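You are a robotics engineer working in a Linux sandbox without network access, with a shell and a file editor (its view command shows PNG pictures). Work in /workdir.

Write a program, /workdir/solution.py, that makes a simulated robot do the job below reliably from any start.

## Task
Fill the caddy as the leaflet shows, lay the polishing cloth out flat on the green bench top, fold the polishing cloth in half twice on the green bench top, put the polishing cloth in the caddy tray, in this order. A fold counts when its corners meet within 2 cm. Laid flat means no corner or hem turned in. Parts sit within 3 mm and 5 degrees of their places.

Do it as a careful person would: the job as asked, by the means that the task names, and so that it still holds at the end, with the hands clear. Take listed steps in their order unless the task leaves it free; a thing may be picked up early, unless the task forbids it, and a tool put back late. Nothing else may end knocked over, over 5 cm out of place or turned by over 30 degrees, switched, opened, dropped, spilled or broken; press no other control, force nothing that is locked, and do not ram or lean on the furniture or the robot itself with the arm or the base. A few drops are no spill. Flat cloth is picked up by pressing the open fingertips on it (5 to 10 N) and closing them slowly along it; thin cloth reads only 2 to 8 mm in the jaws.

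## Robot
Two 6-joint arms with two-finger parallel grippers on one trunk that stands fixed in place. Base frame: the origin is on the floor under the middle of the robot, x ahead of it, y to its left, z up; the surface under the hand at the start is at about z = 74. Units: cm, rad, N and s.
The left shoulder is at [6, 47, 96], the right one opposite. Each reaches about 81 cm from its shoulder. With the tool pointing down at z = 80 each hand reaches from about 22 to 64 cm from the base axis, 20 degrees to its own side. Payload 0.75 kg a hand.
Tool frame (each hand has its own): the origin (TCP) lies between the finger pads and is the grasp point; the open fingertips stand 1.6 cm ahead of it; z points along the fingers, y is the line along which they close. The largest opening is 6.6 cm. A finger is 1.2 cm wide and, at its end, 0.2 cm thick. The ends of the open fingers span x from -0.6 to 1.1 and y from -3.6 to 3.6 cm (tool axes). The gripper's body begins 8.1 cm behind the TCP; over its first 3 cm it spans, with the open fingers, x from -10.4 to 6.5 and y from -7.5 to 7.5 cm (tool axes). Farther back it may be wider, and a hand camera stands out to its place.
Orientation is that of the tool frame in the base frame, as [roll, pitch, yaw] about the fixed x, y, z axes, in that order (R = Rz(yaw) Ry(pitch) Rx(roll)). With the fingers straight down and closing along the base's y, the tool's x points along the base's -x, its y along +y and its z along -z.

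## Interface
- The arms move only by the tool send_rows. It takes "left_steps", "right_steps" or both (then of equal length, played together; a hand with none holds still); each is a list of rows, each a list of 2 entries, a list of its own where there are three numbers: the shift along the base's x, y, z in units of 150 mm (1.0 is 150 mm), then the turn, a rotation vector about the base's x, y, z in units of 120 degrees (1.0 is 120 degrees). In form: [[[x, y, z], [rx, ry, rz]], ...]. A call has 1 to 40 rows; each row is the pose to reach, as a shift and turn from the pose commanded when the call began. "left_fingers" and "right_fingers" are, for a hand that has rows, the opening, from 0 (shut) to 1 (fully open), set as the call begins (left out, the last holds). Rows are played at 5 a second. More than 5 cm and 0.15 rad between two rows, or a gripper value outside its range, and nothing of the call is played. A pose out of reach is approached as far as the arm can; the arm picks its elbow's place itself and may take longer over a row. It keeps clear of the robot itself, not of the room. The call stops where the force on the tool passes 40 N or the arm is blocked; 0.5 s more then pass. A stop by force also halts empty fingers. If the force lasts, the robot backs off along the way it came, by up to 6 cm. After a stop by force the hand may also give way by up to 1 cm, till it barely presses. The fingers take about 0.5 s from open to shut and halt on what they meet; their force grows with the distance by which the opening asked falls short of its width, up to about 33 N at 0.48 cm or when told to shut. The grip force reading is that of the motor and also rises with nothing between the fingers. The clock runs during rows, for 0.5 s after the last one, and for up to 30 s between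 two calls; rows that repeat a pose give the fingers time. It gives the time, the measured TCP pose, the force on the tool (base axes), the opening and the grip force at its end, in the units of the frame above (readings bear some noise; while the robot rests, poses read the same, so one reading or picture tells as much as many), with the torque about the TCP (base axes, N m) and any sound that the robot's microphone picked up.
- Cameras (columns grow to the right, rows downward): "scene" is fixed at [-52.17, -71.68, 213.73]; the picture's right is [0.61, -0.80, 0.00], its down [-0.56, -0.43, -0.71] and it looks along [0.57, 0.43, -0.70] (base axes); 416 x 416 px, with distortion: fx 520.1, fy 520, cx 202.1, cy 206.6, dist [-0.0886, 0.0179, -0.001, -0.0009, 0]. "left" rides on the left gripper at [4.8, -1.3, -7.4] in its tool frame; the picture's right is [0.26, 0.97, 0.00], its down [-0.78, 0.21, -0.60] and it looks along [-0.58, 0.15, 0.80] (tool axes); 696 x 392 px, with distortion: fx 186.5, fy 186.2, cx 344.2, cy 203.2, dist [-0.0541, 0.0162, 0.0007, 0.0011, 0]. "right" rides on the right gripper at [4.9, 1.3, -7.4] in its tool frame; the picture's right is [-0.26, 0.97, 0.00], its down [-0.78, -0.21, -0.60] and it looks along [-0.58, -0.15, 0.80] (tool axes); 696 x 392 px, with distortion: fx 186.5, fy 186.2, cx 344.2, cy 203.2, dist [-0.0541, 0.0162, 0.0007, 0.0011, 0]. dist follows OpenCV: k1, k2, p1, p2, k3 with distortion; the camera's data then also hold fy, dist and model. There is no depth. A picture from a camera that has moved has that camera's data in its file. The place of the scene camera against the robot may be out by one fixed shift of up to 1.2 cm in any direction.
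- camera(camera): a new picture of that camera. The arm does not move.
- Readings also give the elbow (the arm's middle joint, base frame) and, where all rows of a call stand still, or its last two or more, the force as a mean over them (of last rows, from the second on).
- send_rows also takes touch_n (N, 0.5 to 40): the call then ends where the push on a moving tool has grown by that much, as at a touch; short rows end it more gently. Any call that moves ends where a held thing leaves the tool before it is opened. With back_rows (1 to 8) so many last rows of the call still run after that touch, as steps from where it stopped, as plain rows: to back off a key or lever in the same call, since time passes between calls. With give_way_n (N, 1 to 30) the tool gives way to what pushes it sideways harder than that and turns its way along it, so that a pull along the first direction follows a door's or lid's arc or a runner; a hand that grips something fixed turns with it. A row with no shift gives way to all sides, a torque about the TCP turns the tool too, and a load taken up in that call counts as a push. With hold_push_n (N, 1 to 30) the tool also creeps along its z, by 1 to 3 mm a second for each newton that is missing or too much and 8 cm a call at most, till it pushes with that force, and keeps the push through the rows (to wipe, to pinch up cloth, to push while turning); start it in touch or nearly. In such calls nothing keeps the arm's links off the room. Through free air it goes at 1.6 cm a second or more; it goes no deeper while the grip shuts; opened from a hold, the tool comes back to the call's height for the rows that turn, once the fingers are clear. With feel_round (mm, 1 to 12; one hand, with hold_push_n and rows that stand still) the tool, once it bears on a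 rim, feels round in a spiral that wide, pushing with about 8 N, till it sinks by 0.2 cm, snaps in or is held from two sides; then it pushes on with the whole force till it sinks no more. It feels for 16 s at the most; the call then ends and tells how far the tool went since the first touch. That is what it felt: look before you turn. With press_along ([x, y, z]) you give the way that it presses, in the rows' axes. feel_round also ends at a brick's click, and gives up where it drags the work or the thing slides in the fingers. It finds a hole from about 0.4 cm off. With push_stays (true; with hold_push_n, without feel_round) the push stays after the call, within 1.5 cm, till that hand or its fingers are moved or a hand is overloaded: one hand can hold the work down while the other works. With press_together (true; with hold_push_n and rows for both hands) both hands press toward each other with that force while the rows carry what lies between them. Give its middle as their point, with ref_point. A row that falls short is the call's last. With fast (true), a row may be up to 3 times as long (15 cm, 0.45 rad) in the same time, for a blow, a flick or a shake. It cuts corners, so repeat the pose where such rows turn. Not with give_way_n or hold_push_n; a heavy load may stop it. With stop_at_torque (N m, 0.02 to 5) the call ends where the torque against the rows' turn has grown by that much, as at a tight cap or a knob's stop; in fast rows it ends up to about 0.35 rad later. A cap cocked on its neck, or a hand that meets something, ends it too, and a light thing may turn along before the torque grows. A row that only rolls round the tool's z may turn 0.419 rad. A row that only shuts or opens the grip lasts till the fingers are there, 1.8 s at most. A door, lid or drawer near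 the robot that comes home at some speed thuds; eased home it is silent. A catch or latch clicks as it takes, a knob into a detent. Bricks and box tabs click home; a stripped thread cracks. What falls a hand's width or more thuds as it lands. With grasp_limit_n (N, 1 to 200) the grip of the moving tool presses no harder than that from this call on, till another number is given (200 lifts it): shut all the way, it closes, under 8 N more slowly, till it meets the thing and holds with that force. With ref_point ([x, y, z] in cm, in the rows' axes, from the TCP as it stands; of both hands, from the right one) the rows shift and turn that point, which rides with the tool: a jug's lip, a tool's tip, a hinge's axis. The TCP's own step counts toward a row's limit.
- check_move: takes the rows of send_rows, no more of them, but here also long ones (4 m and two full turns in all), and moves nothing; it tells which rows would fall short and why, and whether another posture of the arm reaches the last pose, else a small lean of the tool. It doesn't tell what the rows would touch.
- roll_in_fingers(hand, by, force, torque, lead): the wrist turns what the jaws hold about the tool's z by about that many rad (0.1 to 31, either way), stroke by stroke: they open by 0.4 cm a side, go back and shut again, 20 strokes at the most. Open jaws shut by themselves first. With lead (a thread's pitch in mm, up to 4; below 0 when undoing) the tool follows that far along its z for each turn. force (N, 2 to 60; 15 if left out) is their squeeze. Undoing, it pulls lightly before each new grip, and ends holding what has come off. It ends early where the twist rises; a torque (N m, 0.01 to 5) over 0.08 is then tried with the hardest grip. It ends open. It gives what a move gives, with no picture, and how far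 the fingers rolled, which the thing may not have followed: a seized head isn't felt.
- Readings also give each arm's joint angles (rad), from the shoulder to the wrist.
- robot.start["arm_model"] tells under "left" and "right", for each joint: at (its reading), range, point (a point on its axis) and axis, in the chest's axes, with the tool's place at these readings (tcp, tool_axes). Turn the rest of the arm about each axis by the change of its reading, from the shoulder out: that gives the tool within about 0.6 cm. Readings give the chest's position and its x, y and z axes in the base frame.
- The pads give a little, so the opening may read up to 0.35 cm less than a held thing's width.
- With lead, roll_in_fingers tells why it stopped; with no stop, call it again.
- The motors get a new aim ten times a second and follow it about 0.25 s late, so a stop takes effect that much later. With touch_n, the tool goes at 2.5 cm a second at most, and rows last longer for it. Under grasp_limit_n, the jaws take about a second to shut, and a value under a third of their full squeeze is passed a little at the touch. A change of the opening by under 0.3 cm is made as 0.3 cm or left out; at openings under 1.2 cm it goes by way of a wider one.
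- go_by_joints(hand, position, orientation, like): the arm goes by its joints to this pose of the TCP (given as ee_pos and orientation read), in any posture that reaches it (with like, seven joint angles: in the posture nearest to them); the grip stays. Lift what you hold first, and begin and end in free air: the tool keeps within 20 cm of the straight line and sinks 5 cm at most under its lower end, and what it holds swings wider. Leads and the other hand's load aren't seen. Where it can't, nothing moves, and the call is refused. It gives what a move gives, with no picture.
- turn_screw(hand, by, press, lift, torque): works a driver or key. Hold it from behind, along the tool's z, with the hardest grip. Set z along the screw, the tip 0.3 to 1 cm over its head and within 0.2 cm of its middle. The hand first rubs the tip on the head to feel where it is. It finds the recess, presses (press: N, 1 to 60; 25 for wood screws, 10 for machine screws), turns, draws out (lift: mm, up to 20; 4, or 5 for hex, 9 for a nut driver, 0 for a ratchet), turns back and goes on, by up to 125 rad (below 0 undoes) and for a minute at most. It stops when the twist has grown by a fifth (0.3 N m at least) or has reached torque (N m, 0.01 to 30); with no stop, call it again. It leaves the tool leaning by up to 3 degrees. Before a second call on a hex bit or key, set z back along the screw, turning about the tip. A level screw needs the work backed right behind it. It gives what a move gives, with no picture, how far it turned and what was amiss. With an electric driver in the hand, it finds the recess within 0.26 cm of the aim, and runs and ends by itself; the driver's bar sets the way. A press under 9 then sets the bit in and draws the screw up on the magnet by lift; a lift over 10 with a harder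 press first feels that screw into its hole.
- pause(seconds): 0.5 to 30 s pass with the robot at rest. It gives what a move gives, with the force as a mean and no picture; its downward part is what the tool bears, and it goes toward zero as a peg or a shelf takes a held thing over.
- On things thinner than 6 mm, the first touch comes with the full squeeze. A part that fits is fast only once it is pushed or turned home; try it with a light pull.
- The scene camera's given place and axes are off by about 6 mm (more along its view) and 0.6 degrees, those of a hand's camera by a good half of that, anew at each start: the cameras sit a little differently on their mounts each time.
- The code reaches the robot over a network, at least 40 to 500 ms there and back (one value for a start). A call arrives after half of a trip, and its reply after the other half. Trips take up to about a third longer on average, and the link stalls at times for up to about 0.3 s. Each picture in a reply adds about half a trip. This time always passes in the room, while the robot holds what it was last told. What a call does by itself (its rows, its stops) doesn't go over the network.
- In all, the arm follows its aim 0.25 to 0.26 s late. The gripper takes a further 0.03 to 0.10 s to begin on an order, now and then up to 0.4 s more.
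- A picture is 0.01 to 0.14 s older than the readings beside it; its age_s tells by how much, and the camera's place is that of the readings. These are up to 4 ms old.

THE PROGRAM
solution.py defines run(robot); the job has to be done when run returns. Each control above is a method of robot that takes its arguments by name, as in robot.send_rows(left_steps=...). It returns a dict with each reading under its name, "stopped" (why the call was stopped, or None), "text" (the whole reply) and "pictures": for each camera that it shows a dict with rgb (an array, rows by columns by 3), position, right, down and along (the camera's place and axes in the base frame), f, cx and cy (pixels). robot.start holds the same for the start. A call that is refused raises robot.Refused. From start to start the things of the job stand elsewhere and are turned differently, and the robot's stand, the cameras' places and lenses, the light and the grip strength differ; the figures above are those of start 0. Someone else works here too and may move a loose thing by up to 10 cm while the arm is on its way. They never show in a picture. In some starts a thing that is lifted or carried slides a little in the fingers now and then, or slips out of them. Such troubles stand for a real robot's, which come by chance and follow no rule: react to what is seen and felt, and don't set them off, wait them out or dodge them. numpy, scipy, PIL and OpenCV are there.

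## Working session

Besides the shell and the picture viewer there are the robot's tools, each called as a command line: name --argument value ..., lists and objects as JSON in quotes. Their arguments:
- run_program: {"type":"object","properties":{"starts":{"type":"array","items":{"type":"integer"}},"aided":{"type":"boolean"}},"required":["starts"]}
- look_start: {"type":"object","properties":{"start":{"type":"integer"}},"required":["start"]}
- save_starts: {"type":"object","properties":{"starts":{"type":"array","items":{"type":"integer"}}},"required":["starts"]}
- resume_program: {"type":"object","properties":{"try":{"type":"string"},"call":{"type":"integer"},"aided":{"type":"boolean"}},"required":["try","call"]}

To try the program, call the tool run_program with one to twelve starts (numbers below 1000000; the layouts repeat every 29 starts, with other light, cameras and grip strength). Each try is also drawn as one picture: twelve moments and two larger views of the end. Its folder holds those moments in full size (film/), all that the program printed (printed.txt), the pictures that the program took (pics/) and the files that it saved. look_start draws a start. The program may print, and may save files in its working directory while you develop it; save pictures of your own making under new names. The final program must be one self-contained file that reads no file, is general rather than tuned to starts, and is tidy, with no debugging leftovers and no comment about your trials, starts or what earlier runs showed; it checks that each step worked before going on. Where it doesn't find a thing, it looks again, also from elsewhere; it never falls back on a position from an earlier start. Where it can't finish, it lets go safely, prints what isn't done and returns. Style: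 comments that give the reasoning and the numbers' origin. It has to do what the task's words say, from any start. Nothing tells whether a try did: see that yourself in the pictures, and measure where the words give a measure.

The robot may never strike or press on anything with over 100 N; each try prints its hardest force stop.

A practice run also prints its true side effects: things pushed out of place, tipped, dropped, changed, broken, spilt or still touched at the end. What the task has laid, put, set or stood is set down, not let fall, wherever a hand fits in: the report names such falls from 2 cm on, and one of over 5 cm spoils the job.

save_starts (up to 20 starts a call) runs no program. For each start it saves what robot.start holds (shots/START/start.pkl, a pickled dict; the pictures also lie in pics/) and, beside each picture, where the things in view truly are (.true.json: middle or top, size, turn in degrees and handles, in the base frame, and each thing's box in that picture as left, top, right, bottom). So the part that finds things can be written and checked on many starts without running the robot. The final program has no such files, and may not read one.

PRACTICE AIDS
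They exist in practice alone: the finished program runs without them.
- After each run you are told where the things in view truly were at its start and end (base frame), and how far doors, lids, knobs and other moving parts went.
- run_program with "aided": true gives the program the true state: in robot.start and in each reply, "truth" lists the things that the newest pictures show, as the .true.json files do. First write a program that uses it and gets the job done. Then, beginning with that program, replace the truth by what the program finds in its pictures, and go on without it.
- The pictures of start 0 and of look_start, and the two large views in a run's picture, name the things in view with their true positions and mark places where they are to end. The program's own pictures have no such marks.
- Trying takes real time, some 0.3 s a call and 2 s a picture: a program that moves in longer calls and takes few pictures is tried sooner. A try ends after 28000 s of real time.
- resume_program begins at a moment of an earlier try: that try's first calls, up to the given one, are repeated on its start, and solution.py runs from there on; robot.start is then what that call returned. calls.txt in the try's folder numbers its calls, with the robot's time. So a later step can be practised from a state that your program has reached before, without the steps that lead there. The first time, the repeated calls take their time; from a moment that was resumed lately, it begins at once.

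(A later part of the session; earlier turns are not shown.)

```bash
cd /workdir && ls src tmp | head -120 && wc -l src/*.py solution.py
```

```text
src:
a_geom.py
b_view.py
c_caddy.py
cam.py
d_bottle.py
dbg.py
e_scene.py
expbase.py
f_plan.py
g_work.py
h_fill.py
i_cloth.py
j_hands.py
k_spread.py
kin.py
l_fold.py

tmp:
a2.py
a3.py
a4.py
b1.py
b2.py
b3.py
b4.py
bot8.pkl
c1.py
c2.py
cal8.pkl
dev.py
e.py
e10.py
e11.py
e12.py
e13.py
e2.py
e3.py
e4.py
e5.py
e6.py
e7.py
e8.py
e9.py
end.png
f1.py
f2.py
f3.py
grid.py
h1.py
h2.py
j1.py
j2.py
j3.py
k1.py
k2.py
k3.py
l1.py
l2.py
ls.py
m0.png
m1.py
m12.png
m18.png
m2.py
m24.png
m6.png
mock.py
mock2.py
mockrun.py
mont.py
o1.txt
o2.txt
p1.py
pics.py
plot.py
reg0.pkl
reg0.py
s1.py
t1.py
tops.py
v.png
w.png
x.py
   361 src/a_geom.py
   163 src/b_view.py
   180 src/c_caddy.py
    24 src/cam.py
   339 src/d_bottle.py
    73 src/dbg.py
   143 src/e_scene.py
    37 src/expbase.py
   167 src/f_plan.py
   130 src/g_work.py
   212 src/h_fill.py
   138 src/i_cloth.py
   276 src/j_hands.py
   225 src/k_spread.py
    33 src/kin.py
    93 src/l_fold.py
  2550 solution.py
  5144 total
```

```bash
cd /workdir && cat src/j_hands.py src/k_spread.py
```

```text
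# ---------------------------------------------------------------- handling the cloth

TOUCH_Z = BENCH_Z + 0.2               # of a fingertip that touches the cloth
PINCH = 4.0                           # the opening that a pinch begins with
INSET = 1.2                           # how far inside a corner the outer fingertip stands
PRESS = dict(hold_push_n=6, press_along=[0, 0, -1])       # within the 5 to 10 N that cloth asks for


def on_tips(spot, rot):
    """The tool pose whose fingertips' lowest edge is at the spot."""
    return spot - rot @ [0.25 + 0.85 * np.clip(-5 * rot[2, 0], -1, 1), 0, TIP], rot


def tips_of(pose):
    return pose[0] - on_tips(np.zeros(3), pose[1])[0]


def yaw_of(rot):
    """The heading that a tilted hand has when it is set upright."""
    return heading(turn_onto(rot[:, 2], -UP) @ rot[:, 1]) - np.pi / 2


def hands_gap(a, b):
    """The least distance between two hands at these poses."""
    balls = hand_balls(PINCH)
    one, other = (p + balls[:, :3] @ rot.T for p, rot in (a, b))
    return (norm(one[:, None] - other) - balls[:, 3] - balls[:, 3:]).min()


class Pinch:
    """One hand pinching the cloth near a point of its outline, where the cloth runs inward."""

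    def __init__(self, arm, tip, inward, spot, yaw, opening, lean=0.0):
        self.arm, self.tip, self.inward, self.spot = arm, tip, inward, at_height(spot, TOUCH_Z)
        self.yaw, self.opening, self.lean = yaw, opening, lean
        across = flat(yaw + np.pi / 2)
        self.across = across if across @ inward > 0 else -across
        # Both fingertips have to bear on the cloth, so the hand may only tilt about the jaws' line.
        bearing = arm.bearing(spot)
        for self.tilt in np.arange(lean, 0.85, 0.07):
            self.pose = on_tips(self.spot, tool(yaw, self.tilt * np.sign(np.cos(yaw - bearing))))
            if arm.reaches(lifted(self.pose, 6)) and arm.reaches((self.pose[0] + 0.5 * flat(bearing), self.pose[1])):
                break

    @property
    def fingers(self):
        """Where the inner and the outer fingertip stand."""
        return self.spot + np.outer([1, -1], self.across) * self.opening / 2

    def moved(self, tip, inward=None):
        """The same pinch for the cloth lying with its tip elsewhere, and perhaps turned."""
        turn = 0.0 if inward is None else heading(inward) - heading(self.inward)
        return Pinch(self.arm, tip, rot_z(turn) @ self.inward, tip + rot_z(turn) @ (self.spot - self.tip),
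                     self.yaw + turn, self.opening, self.lean)


class Handling:
    """Looking at the cloth, pinching it up, carrying it and letting it go."""

    def __init__(self, work):
        self.work, self.rig, self.scene = work, work.rig, work.scene
        self.left, self.right = work.left, work.right

    def view_of(self, arm, target, distance=42):
        """A picture with the target in the middle of the part that the fingers leave free."""
        bearing = arm.bearing(target)
        target = at_height(target, BENCH_Z) - flat(bearing) * 0.07 * distance
        for tilt in (5, 15, 25, 35, 45, 55, 65):
            pose = aimed(target, distance, bearing, tilt)
            if arm.reaches(pose):
                break
        self.work.go(arm, pose, opening=0, speed=26)
        self.rig.last_view = self.rig.look(arm); return self.rig.last_view  # say(
        return self.rig.look(arm)

    def survey(self, near):
        """The cloth's outline, from as many views as it takes to see all of it."""
        views, targets = [], []
        elsewhere = [np.array([x, self.scene.caddy[1] + y, BENCH_Z]) for y in (-50, -28, -72) for x in (36, 56)]
        for _ in range(8):
            targets.append(at_height(near, BENCH_Z))
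            views.append(self.view_of(self.right, near))
            outline = Outline(views, self.scene)
            unseen = outline.points[outline.hidden] if outline.area > 40 else np.array(elsewhere)
            gaps = norm(unseen[:, None] - targets).min(1)
            if gaps.max(initial=0) < 5:
                break
            # Aimed beyond the hidden stretch, the next view shows what the cloth has there.
            near = unseen[gaps.argmax()] + 4 * unit(unseen[gaps.argmax()] - outline.middle) * (outline.area > 40)
        outline.views = views  # say(
        if outline.area <= 40:
            raise Trouble("the cloth was not found on the bench")
        return outline

    def rate(self, pinch, beside=None):
        """How awkward a pinch is, perhaps beside the other hand's; infinite if it can't be made."""
        cost = 0.5 * posture_cost(pinch.arm, pinch.pose, 6) + 1.5 * pinch.tilt
        cost += 0.15 * abs(wrap(pinch.yaw - pinch.arm.bearing(pinch.spot)))
        if not np.isfinite(cost) or pinch.fingers[:, 0].min() < self.scene.front + 0.5:
            return np.inf
        balls = hand_balls(pinch.opening)
        gap = self.scene.clearance([lifted(pinch.pose, 0.5)], balls[balls[:, 2] < -0.9])[0]
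        if gap < 0.8 or self.scene.caddy_distance(pinch.fingers).min() < 1.2:
            return np.inf
        if beside and min(hands_gap(lifted(pinch.pose, up), beside.pose) for up in (-2, 2)) < 3:
            return np.inf
        return cost

    def best_of(self, arm, tip, inward, spots, opening, beside=None, ending=None):
        """The cost and the best pinch out of (spot, the jaws' line, cost), with the hand either way round.

        ending is the tip and inward direction that the cloth is to be laid down with.
        """
        best = (np.inf, None)
        for spot, across, cost in spots:
            for side in (1, -1):
                pinch = Pinch(arm, tip, inward, spot, heading(across) + side * np.pi / 2, opening)
                total = cost + self.rate(pinch, beside)
                if total < best[0]:
                    # It has to be possible still if the cloth is found a little farther away.
                    total += min(self.rate(pinch.moved(tip + 1.5 * flat(arm.bearing(tip)))), 3.0)
                    total += self.rate(pinch.moved(*ending)) if ending else 0
                if total < best[0]:
                    best = (total, pinch)
        return best

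    def at_corner(self, arm, outline, tip, inward, **options):
        """The best pinch with both fingertips on a corner, closing about along its middle line."""
        near = (tip + grid(*[np.arange(-6, 6.1, 0.2)] * 2, 0.0)).reshape(-1, 3)
        spots = [(tip + inward * (INSET + PINCH / 2), inward, 0.0)]
        for turn in (0.4, -0.4, 0.8, -0.8):
            across = flat(heading(inward) + turn)
            depth = np.minimum(*(outline.depth(near + across * side * PINCH / 2) for side in (1, -1)))
            spots.append((near[(norm(near - tip) + 10 * np.maximum(0.8 - depth, 0)).argmin()], across, abs(turn)))
        return self.best_of(arm, tip, inward, spots, PINCH, **options)

    def at_edge(self, arm, point, inward, opening=PINCH, **options):
        """The best pinch with the outer finger beside an edge, as a wall to push all layers up against."""
        ways = [(flat(heading(inward) + turn), abs(turn)) for turn in (0, 0.4, -0.4)]
        spots = [(point + across * (opening / 2 - 0.4), across, cost) for across, cost in ways]
        return self.best_of(arm, point, inward, spots, opening, **options)

    def hover(self, pinch, height=6):
        self.work.go(pinch.arm, self.scene.raised(pinch.arm, pinch.pose, height), opening=pinch.opening)
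        return self.rig.look(pinch.arm)

    def press(self, pinches, opened, rows, slide=0.0):
        """Bear on the bench with the jaws set to a share of their opening, and slide outward."""
        options = dict(PRESS)
        for pinch in pinches:
            shifts = np.outer(np.minimum(np.arange(1, rows + 1) / 3, 1), -slide * pinch.across) / 15
            options[pinch.arm.name + "_steps"] = [[shift.tolist(), [0, 0, 0]] for shift in shifts]
            options[pinch.arm.name + "_fingers"] = min(opened * pinch.opening / MAX_OPENING, 1.0)
        self.rig.update(self.rig.robot.send_rows(**options))
        for pinch in pinches:
            pinch.arm.lead = np.zeros(6)
            pinch.arm.resync()
            pinch.arm.goal = pinch.arm.pose

    def bear_down(self, pinches, opened):
        """Press till the fingertips sink no more."""
        for _ in range(3):
            heights = [pinch.arm.pose[0][2] for pinch in pinches]
            self.press(pinches, opened, 6)
            if all(p.arm.force[2] > 6 or p.arm.pose[0][2] > z - 0.1 for p, z in zip(pinches, heights)):
                break
        say("  pressed", [(tips_of(p.arm.pose) - p.spot, p.arm.force[2]) for p in pinches])

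    def lines(self, ways, speed, **options):
        """Straight moves of the hands in step, as {arm: [poses]}."""
        return self.rig.play({arm: arm.line(*poses, speed=speed) for arm, poses in ways.items()}, **options)

    def pinch_up(self, *pinches):
        """Press the open fingertips on the cloth, shut them along it and tell whether they hold it."""
        if not all(np.isfinite(posture_cost(p.arm, p.pose, 0)) for p in pinches):
            raise Trouble("the cloth is out of reach")
        self.lines({p.arm: [lifted(p.pose, 0.5)] for p in pinches}, 9, hold=1)
        for pinch in pinches:
            self.rig.settle(pinch.arm, lifted(pinch.pose, 0.5), 0.25, 2)
        self.bear_down(pinches, 1)
        self.press(pinches, 0, 5)
        for _ in range(6):            # the jaws may creep shut for some seconds
            before = [pinch.arm.width for pinch in pinches]
            self.press(pinches, 0, 2)
            if all(width - p.arm.width < 0.03 and p.arm.grip > 6 for p, width in zip(pinches, before)):
                break
        say("  shut", [(tips_of(p.arm.pose) - p.spot, p.arm.width, p.arm.grip) for p in pinches])
        self.lines({p.arm: [lifted(p.pose, 2.2)] for p in pinches}, 6, hold=1)
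        say("  up", [p.arm.width for p in pinches], self.rig.robot.t)
        return all(self.holds(pinch.arm) for pinch in pinches)

    def take(self, pinch, outline, radius=5.0):
        """Make a pinch where the hand's own camera shows its place to be, and return it."""
        planned = pinch
        for _ in range(3):
            shift, fit = outline.shift_in(self.hover(pinch), planned.tip, radius, pinch.tip - planned.tip)
            pinch = planned.moved(planned.tip + shift)
            say("  hover", pinch.arm.name, self.rig.robot.n, shift[:2], fit, "yaw", np.degrees([pinch.yaw, pinch.tilt, heading(pinch.across) - heading(pinch.inward)]).round(), true_tip(self, pinch.tip))
            if fit < 0.3:
                raise Trouble("the cloth is not where it was")
            if self.pinch_up(pinch):
                return pinch
        raise Trouble("the cloth couldn't be pinched up")

    @staticmethod
    def holds(arm):
        """Empty jaws read 0.00 and one layer of the cloth 0.06 cm."""
        return 0.03 < arm.width < 2.5

    @staticmethod
    def holding(arm, spot, yaw, lean):
        """Joint angles that bring the fingertips to the spot, tilted by lean or as the reach asks."""
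        bearing = arm.bearing(spot)
        upright = tool(bearing + np.clip(wrap(yaw - bearing), -2.7, 2.7))
        best = (np.inf, None)
        for tilt in np.arange(lean, 1.9, 0.05):
            pose = on_tips(spot, rot_of(np.cross(flat(bearing), UP) * tilt) @ upright)
            q = arm.inverse(pose)
            if q is not None and arm.within_limits(q):
                best = min(best, (tilt + 4 * max(0.7 - q[2], 0), q), key=lambda b: b[0])
        if best[1] is None:
            raise Trouble(f"the {arm.name} hand can't reach {np.round(spot)}")
        return best[1]

    def carry(self, ways, speed=14.0, hold=1, lean=0.0):
        """Lead the hands in step along {arm: [(fingertips' spot, heading), ...]}."""
        qs = {}
        for arm, way in ways.items():
            keys = np.array([[*spot, arm.bearing(spot) + wrap(turn - arm.bearing(spot)), lean]
                             for spot, turn in [(tips_of(arm.pose), yaw_of(arm.pose[1])), *way]])
            keys[0, 4] = np.arccos(np.clip(-arm.pose[1][2, 2], -1, 1))
            dense = np.vstack([np.linspace(a, b, 9)[1:] for a, b in zip(keys, keys[1:])])
            qs[arm] = np.array([arm.angles] + [self.holding(arm, key[:3], *key[3:]) for key in dense])
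        spans = [[max(norm(b[0] - a[0]) / (speed / 5), norm(vector_of(b[1] @ a[1].T)) / 0.11, 1e-6)
                  for a, b in zip(map(arm.forward, q), map(arm.forward, q[1:]))] for arm, q in qs.items()]
        ends = np.r_[0, np.cumsum(np.max(spans, axis=0))]
        shares = np.pad(np.linspace(0, ends[-1], int(ends[-1]) + 2), (3, 4), "edge")
        # Averaged over a second, the hanging cloth's period, the way doesn't set it swinging.
        paths = {arm: np.array([np.convolve(np.interp(shares, ends, column), [0.2] * 5, "valid")
                                for column in q.T]).T for arm, q in qs.items()}
        for _ in range(3):
            stopped = self.rig.play(paths, hold=hold)
            if stopped: say("  carry stopped", stopped, [(a.pose[0], a.q, a.force) for a in ways])
            if stopped != "out of reach":
                break
            # A row that falls short ends its call, but the way can be taken up from there.
            done = sum(norm((path - arm.angles)[:, [0, 1, 2, 4]]) for arm, path in paths.items()).argmin()
            paths = {arm: path[min(done + 1, len(path) - 1):] for arm, path in paths.items()}
        if stopped and any(norm(arm.pose[0] - arm.forward(q[-1])[0]) > 1.5 for arm, q in qs.items()):
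            raise Trouble(f"the hands were stopped: {stopped}")
        if not all(self.holds(arm) for arm in ways):
            raise Trouble("the cloth has slipped out")

    def undo(self, *pinches):
        """Set pinches down where they belong and open them while pressing, which draws the pleat out.

        The shut jaws hold the cloth where the inner fingertip took it, so that one is to stay put.
        """
        shut = [pinch.moved(pinch.tip + pinch.fingers[0] - pinch.spot) for pinch in pinches]
        if not all(np.isfinite(posture_cost(p.arm, p.pose, 0)) for p in shut):
            raise Trouble("the cloth can't be set down there")
        self.lines({p.arm: [lifted(p.pose, 0.4)] for p in shut}, 5, hold=1)
        self.bear_down(shut, 0)
        self.press(shut, 1.1, 5, slide=0.5 + shut[0].opening / 2)
        say("  undone", [(tips_of(p.arm.pose) - p.spot, p.arm.width) for p in pinches])
        self.lines({p.arm: [self.scene.raised(p.arm, p.arm.pose, 7)] for p in shut}, 10)

    def release(self, outwards, opening=2.4):
        """Open {arm: direction} and draw back that way, which lays the pinched fold over."""
        for arm in outwards:
            self.rig.jaws(arm, opening)
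        self.rig.play({arm: arm.swing(*[self.scene.raised(arm, (arm.goal[0] + way * out, arm.goal[1]), up)
                                        for out, up in ((2.5, 0.1), (4.0, 0.6), (4.0, 7))], speed=8)
                       for arm, way in outwards.items()})


# ---------------------------------------------------------------- spreading the cloth

NEAR_X = 27.0                         # where the spread cloth's near edge is to lie
AHEAD = np.array([1.0, 0.0, 0.0])
HANG = np.array([37.0, 0.0, 130.0])   # from here the cloth hangs within both hands' reach


def toward(degrees):
    return flat(np.radians(degrees))


class Spreading(Handling):
    """Lays the cloth out flat.

    Whatever hangs lowest is a corner, so the left hand takes that. With a second hold on a fold
    beside it, one of its hems hangs free; drawn out on the bench, that ends in the next corner,
    which the right hand pinches up. From these two the cloth hangs open.
    """

    def __init__(self, work):
        super().__init__(work)
        # The cloth's left edge: clear of the caddy, and where both hands reach it.
        self.edge = min(self.scene.caddy[1] - 15, 3.0)
        self.near = np.array([48, self.scene.caddy[1] - 53, BENCH_Z])
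        self.endings = [(self.spot(NEAR_X, 0, 0.1), toward(-45)), (self.spot(NEAR_X, SIDE, 0.1), toward(45))]

    def spot(self, x, across, height):
        """A point so far to the right of the cloth's left edge and so high over the bench."""
        return np.array([x, self.edge - across, BENCH_Z + height])

    def look(self, tag=""):
        self.work.park(self.left)
        outline = self.survey(self.near)
        self.near = outline.middle
        corners, gap = outline.quadrangle()  # say(
        dump(self, outline, tag); say("LOOK", tag, self.rig.robot.n, self.rig.robot.t, len(outline.views), round(outline.area / SIDE ** 2, 3), norm(corners - np.roll(corners, 1, 0)), round(float(gap), 2), true_cloth(self))
        return outline

    def hang_up(self, outline):
        """The right hand takes the cloth by its edge, away from what may be corners, and lifts it."""
        tips = np.array([tip for _, tip, _, _ in outline.corners()[:4]] + [outline.middle])
        options = [(cost - 0.2 * min(norm(tips - outline.points[i]).min(), 6), pinch)
                   for i in range(0, len(outline.points), 8) if not outline.hidden[i]
                   for cost, pinch in [self.at_edge(self.right, outline.points[i], outline.inward(i), 5.0)] if pinch]
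        if not options:
            raise Trouble("the right hand doesn't reach the cloth")
        pinch = self.take(min(options, key=lambda option: option[0])[1], outline, 8.0)
        self.carry({self.right: [(at_height(0.8 * pinch.spot + 0.2 * HANG, 108), pinch.yaw),
                                 (HANG, self.right.bearing(HANG))]}, 18)

    def go_round(self, arm, turn):
        """Move the level, open hand on an arc round the hanging cloth, to point at it from there."""
        now = wrap(heading(arm.pose[1][:, 2]) - arm.bearing(HANG))
        turns = np.linspace(now, turn, 2 + int(abs(turn - now) / 0.2))[1:]
        self.rig.move(arm, *[aimed(at_height(HANG, 94), 18, arm.bearing(HANG) + t, 90) for t in turns], speed=25, hold=2)

    def look_round(self, arm):
        """The cloth hanging from the other hand, seen from straight on and from both sides."""
        self.work.go(arm, aimed(at_height(HANG, 94), 18, arm.bearing(HANG), 90), opening=MAX_OPENING)
        views = [self.rig.look(arm)]
        for side in (-1, 1):
            self.go_round(arm, side * arm.side * np.pi / 4)
            views.append(self.rig.look(arm))
        hanging = Hanging(views, HANG)
        say("HANG", arm.name, self.rig.robot.n, self.rig.robot.t, hanging.length, hanging.tip, true_cloth(self))
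        return hanging

    def grip(self, arm, point, yaw, deeper=()):
        """Shut the level jaws on the hanging cloth, and deeper in while they find nothing."""
        self.go_round(arm, yaw - arm.bearing(HANG))
        # Low down the wrist has to clear the robot's platform, higher up its straight posture.
        poses = [aimed(point, -depth, yaw, 75 + 1.2 * (point[2] - 88)) for depth in (-9, 0, *deeper)]
        self.rig.move(arm, poses[0])
        for pose in poses[1:]:
            self.rig.move(arm, pose, opening=MAX_OPENING, speed=10, hold=2)
            self.rig.shut(arm)
            say("  grip", arm.name, self.rig.robot.n, np.degrees(yaw).round(), arm.pose[0], arm.pose[0] - pose[0], arm.width, true_near(self, arm))
            if self.holds(arm):
                self.rig.move(arm, (pose[0], rot_z(arm.bearing(pose[0]) - yaw) @ pose[1]))
                return True
            self.rig.jaws(arm, MAX_OPENING)
        self.rig.move(arm, poses[0])
        self.go_round(arm, 0)
        return False

    def pass_on(self, arm, hanging):
        """The hand takes the cloth by its lowest tip and lifts that, as the other one lets go."""
        tail = hanging.section(3.0, 5)
        yaw = min(arm.bearing(HANG) + np.radians([45, -45]), key=lambda a: np.ptp(tail @ flat(a + np.pi / 2)))
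        if not self.grip(arm, hanging.section(1.6, 3).mean(0), yaw):
            return False
        other = self.left if arm is self.right else self.right
        # The old hold goes round and down to its own side first, so that the cloth doesn't fall far.
        spots = np.linspace(tips_of(arm.pose), at_height(HANG, 110), 4)[1:]
        aparts = min(0.88 * hanging.length, 27) * unit([[0, other.side, up] for up in (0.7, 0.1, -0.4)])
        self.carry({arm: [(spot, arm.bearing(spot)) for spot in spots],
                    other: [(spot, other.bearing(spot)) for spot in spots + aparts]}, 18)
        yaw = arm.bearing(HANG) + ROLL * arm.side
        self.rig.jaws(other, MAX_OPENING)
        self.rig.swing(other, (other.pose[0] - 12 * flat(other.bearing(HANG)) + 3 * UP, other.pose[1]))
        self.carry({arm: [(HANG, yaw)]}, 12, hold=3)
        return True

    def take_fold(self, hanging):
        """The right hand takes the fold that stands out most, just above the side corners."""
        height = SIDE * (np.sqrt(2) - 1) + 2.5
        cells, options = hanging.section(height), []
        for yaw in self.right.bearing(HANG) + np.radians([45, -45]):
            depth, aside = cells @ flat(yaw), flat(yaw + np.pi / 2)
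            front = cells[depth < depth.min() + 0.7]
            options.append((np.ptp(front @ aside) + 0.3 * np.ptp(cells @ aside), yaw, front.mean(0)))
        say("  folds", options)
        _, yaw, point = min(options, key=lambda option: option[0])
        return self.grip(self.right, point, yaw, deeper=(1.3, 2.6, 3.9))

    def raise_both(self, ends, yaws):
        """Lift both hands to their ends; the line between them turns on the way up."""
        starts = np.array([tips_of(arm.pose) for arm in self.rig.arms])
        lines = [(pair[1] - pair[0]) * [1, 1, 0] for pair in (starts, ends)]
        turn = wrap(heading(lines[1]) - heading(lines[0]))
        ways = {}
        for arm, start, end, yaw, side in zip(self.rig.arms, starts, ends, yaws, (-1, 1)):
            first = wrap(yaw_of(arm.pose[1]) - arm.bearing(start)) + arm.bearing(start)
            last = wrap(yaw - arm.bearing(end)) + arm.bearing(end)
            ways[arm] = []
            for share, rise in ((0, 0.25), (0.15, 0.55), (0.55, 0.85), (1, 1)):
                middle = (1 - share) * starts.mean(0) + share * np.mean(ends, axis=0)
                half = flat(heading(lines[0]) + turn * share) * (norm(np.array(lines)) @ [1 - share, share]) / 2
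                ways[arm].append((at_height(middle + side * half, start[2] + rise * (end[2] - start[2])),
                                  first + (last - first) * share))
        self.carry(ways, 16, hold=3)
        say("  hang", np.degrees(yaws).round(), norm(lines[1]), true_cloth(self))

    def find_neighbour(self):
        """Draw the cloth out away from the robot, and pinch the corner that trails."""
        line, way = toward(-80), toward(10)
        starts = [self.spot(24, 8, 0) + line * span for span in (0, norm(self.left.pose[0] - self.right.pose[0]))]
        yaws = np.radians([-80, 100])
        self.carry({arm: [(start + way * 4 + UP * 32, yaw), (start + UP * 27, yaw)]
                    for arm, start, yaw in zip(self.rig.arms, starts, yaws)}, hold=3)
        say("  hang", norm(starts[1] - starts[0]), true_cloth(self)); self.rig.look()  # say(
        # The left hand stays above the bottles; only the trailing corner has to lie on the bench.
        self.carry({arm: [(start + way * along + UP * height, yaw) for along, height in ((2, 21), (11, 16), (22, 11))]
                    for arm, start, yaw in zip(self.rig.arms, starts, yaws)})
        say("  drawn", true_cloth(self))
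        self.carry({self.right: [(starts[1] + way * 29 - line * 2.5 + UP * 2, yaws[1])]}, 10)
        self.release({self.right: way})
        self.work.go(self.right, (self.spot(42, 36, 24), tool(0.4)))
        grip = tips_of(self.left.pose)
        outline = Outline([self.view_of(self.right, self.spot(37, 23, 0), 28)], self.scene)
        outline.views = [self.rig.last_view]; dump(self, outline, "apex"); say("APEX", self.rig.robot.n, true_cloth(self))
        options = []
        for doubt, tip, inward, i in outline.corners()[:5]:
            # The hem from the neighbour runs straight to the left hand.
            askew = abs(wrap(heading(outline.points[(i - 28) % len(outline.points)] - tip) - heading(grip - tip) - 0.1))
            doubt += 1.5 * askew + 0.25 * abs(norm(grip - tip) - 27)
            say("   tip", tip[:2], doubt, askew, norm(grip - tip), true_tip(self, tip))
            if doubt < 3.5:
                cost, pinch = self.at_corner(self.right, outline, tip, inward, ending=self.endings[1])
                if pinch and hands_gap(pinch.pose, self.left.pose) > 2:
                    options.append((doubt + 0.3 * cost, pinch))
        return self.take(min(options, key=lambda option: option[0])[1], outline) if options else None

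    def lay_flat(self, pinch):
        """Let the cloth hang from two corners and draw it out toward the robot.

        pinch is the right hand's, or None if it has taken its corner in the air.
        """
        laid = pinch and pinch.moved(*self.endings[1])
        holds = [self.spot(NEAR_X + 1.6, 1.6, 0), at_height(laid.fingers[0], BENCH_Z) if laid else self.spot(NEAR_X + 1.2, SIDE - 2.5, 0)]
        yaws = [LEFT_YAW, laid.yaw if laid else np.pi / 2]
        length = SIDE - 1.5
        ends = [hold + AHEAD * (length + 3) + UP * (length + 3) for hold in holds]
        if pinch:
            self.raise_both(ends, yaws)
        else:
            self.carry({arm: [(end, yaw)] for arm, end, yaw in zip(self.rig.arms, ends, yaws)}, hold=3)
        self.rig.look(); self.rig.look(self.left)  # say(
        stations = [(length + 2.5, length), (length - 6, length - 4), (12, 11), (3, 4.5), (0.3, 2.5), (0, 1.0)]
        self.carry({arm: [(hold + AHEAD * along + UP * height, yaw) for along, height in stations]
                    for arm, hold, yaw in zip(self.rig.arms, holds, yaws)}, 11)
        say("  laid", true_cloth(self)); self.rig.look(self.left)  # say(
        if laid:
            self.undo(laid)
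        self.release({self.left: toward(135)} | ({} if laid else {self.right: -AHEAD}))
        self.near = self.spot(NEAR_X + 14, SIDE / 2, 0)

    def open_out(self, outline):
        """One attempt to get from any heap to the flat cloth."""
        self.hang_up(outline)
        free = self.left
        for _ in range(7):
            hanging = self.look_round(free)
            # Only from a corner, and untangled, does it hang almost as long as its diagonal.
            if free is self.left or hanging.length < SIDE * np.sqrt(2) - 6:
                if self.pass_on(free, hanging):
                    free = self.right if free is self.left else self.left
            elif self.take_fold(hanging):
                # A single layer at that height is the next corner itself.
                if self.right.width < 0.11:
                    return self.lay_flat(None)
                pinch = self.find_neighbour()
                if pinch:
                    return self.lay_flat(pinch)
                self.work.park(self.right)
                self.carry({self.left: [(HANG - 20 * UP, self.left.bearing(HANG)), (HANG, self.left.bearing(HANG) + ROLL)]}, hold=3)
        raise Trouble("two neighbouring corners were not found")

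    def let_go(self):
        """After a mishap: lower what is still held onto the bench, open the jaws and rise."""
        for arm in (self.right, self.left):
            if self.holds(arm) and arm.grip > 1.5:
                p = tips_of(arm.pose)
                spot = np.array([np.clip(p[0], 35, 45), min(p[1], self.edge - 12), BENCH_Z + 3])
                try:
                    self.carry({arm: [(at_height(spot, np.clip(p[2], spot[2], 118)), arm.bearing(spot)), (spot, arm.bearing(spot))]})
                except Trouble:
                    pass
            self.rig.jaws(arm, 4.0)
            if arm.pose[0][2] < ABOVE_ALL:
                self.rig.swing(arm, self.scene.raised(arm, arm.pose, ABOVE_ALL - arm.pose[0][2]), speed=12)
            self.work.park(arm)
ROLL, LEFT_YAW = 0.0, np.radians(-45)  # say(
```

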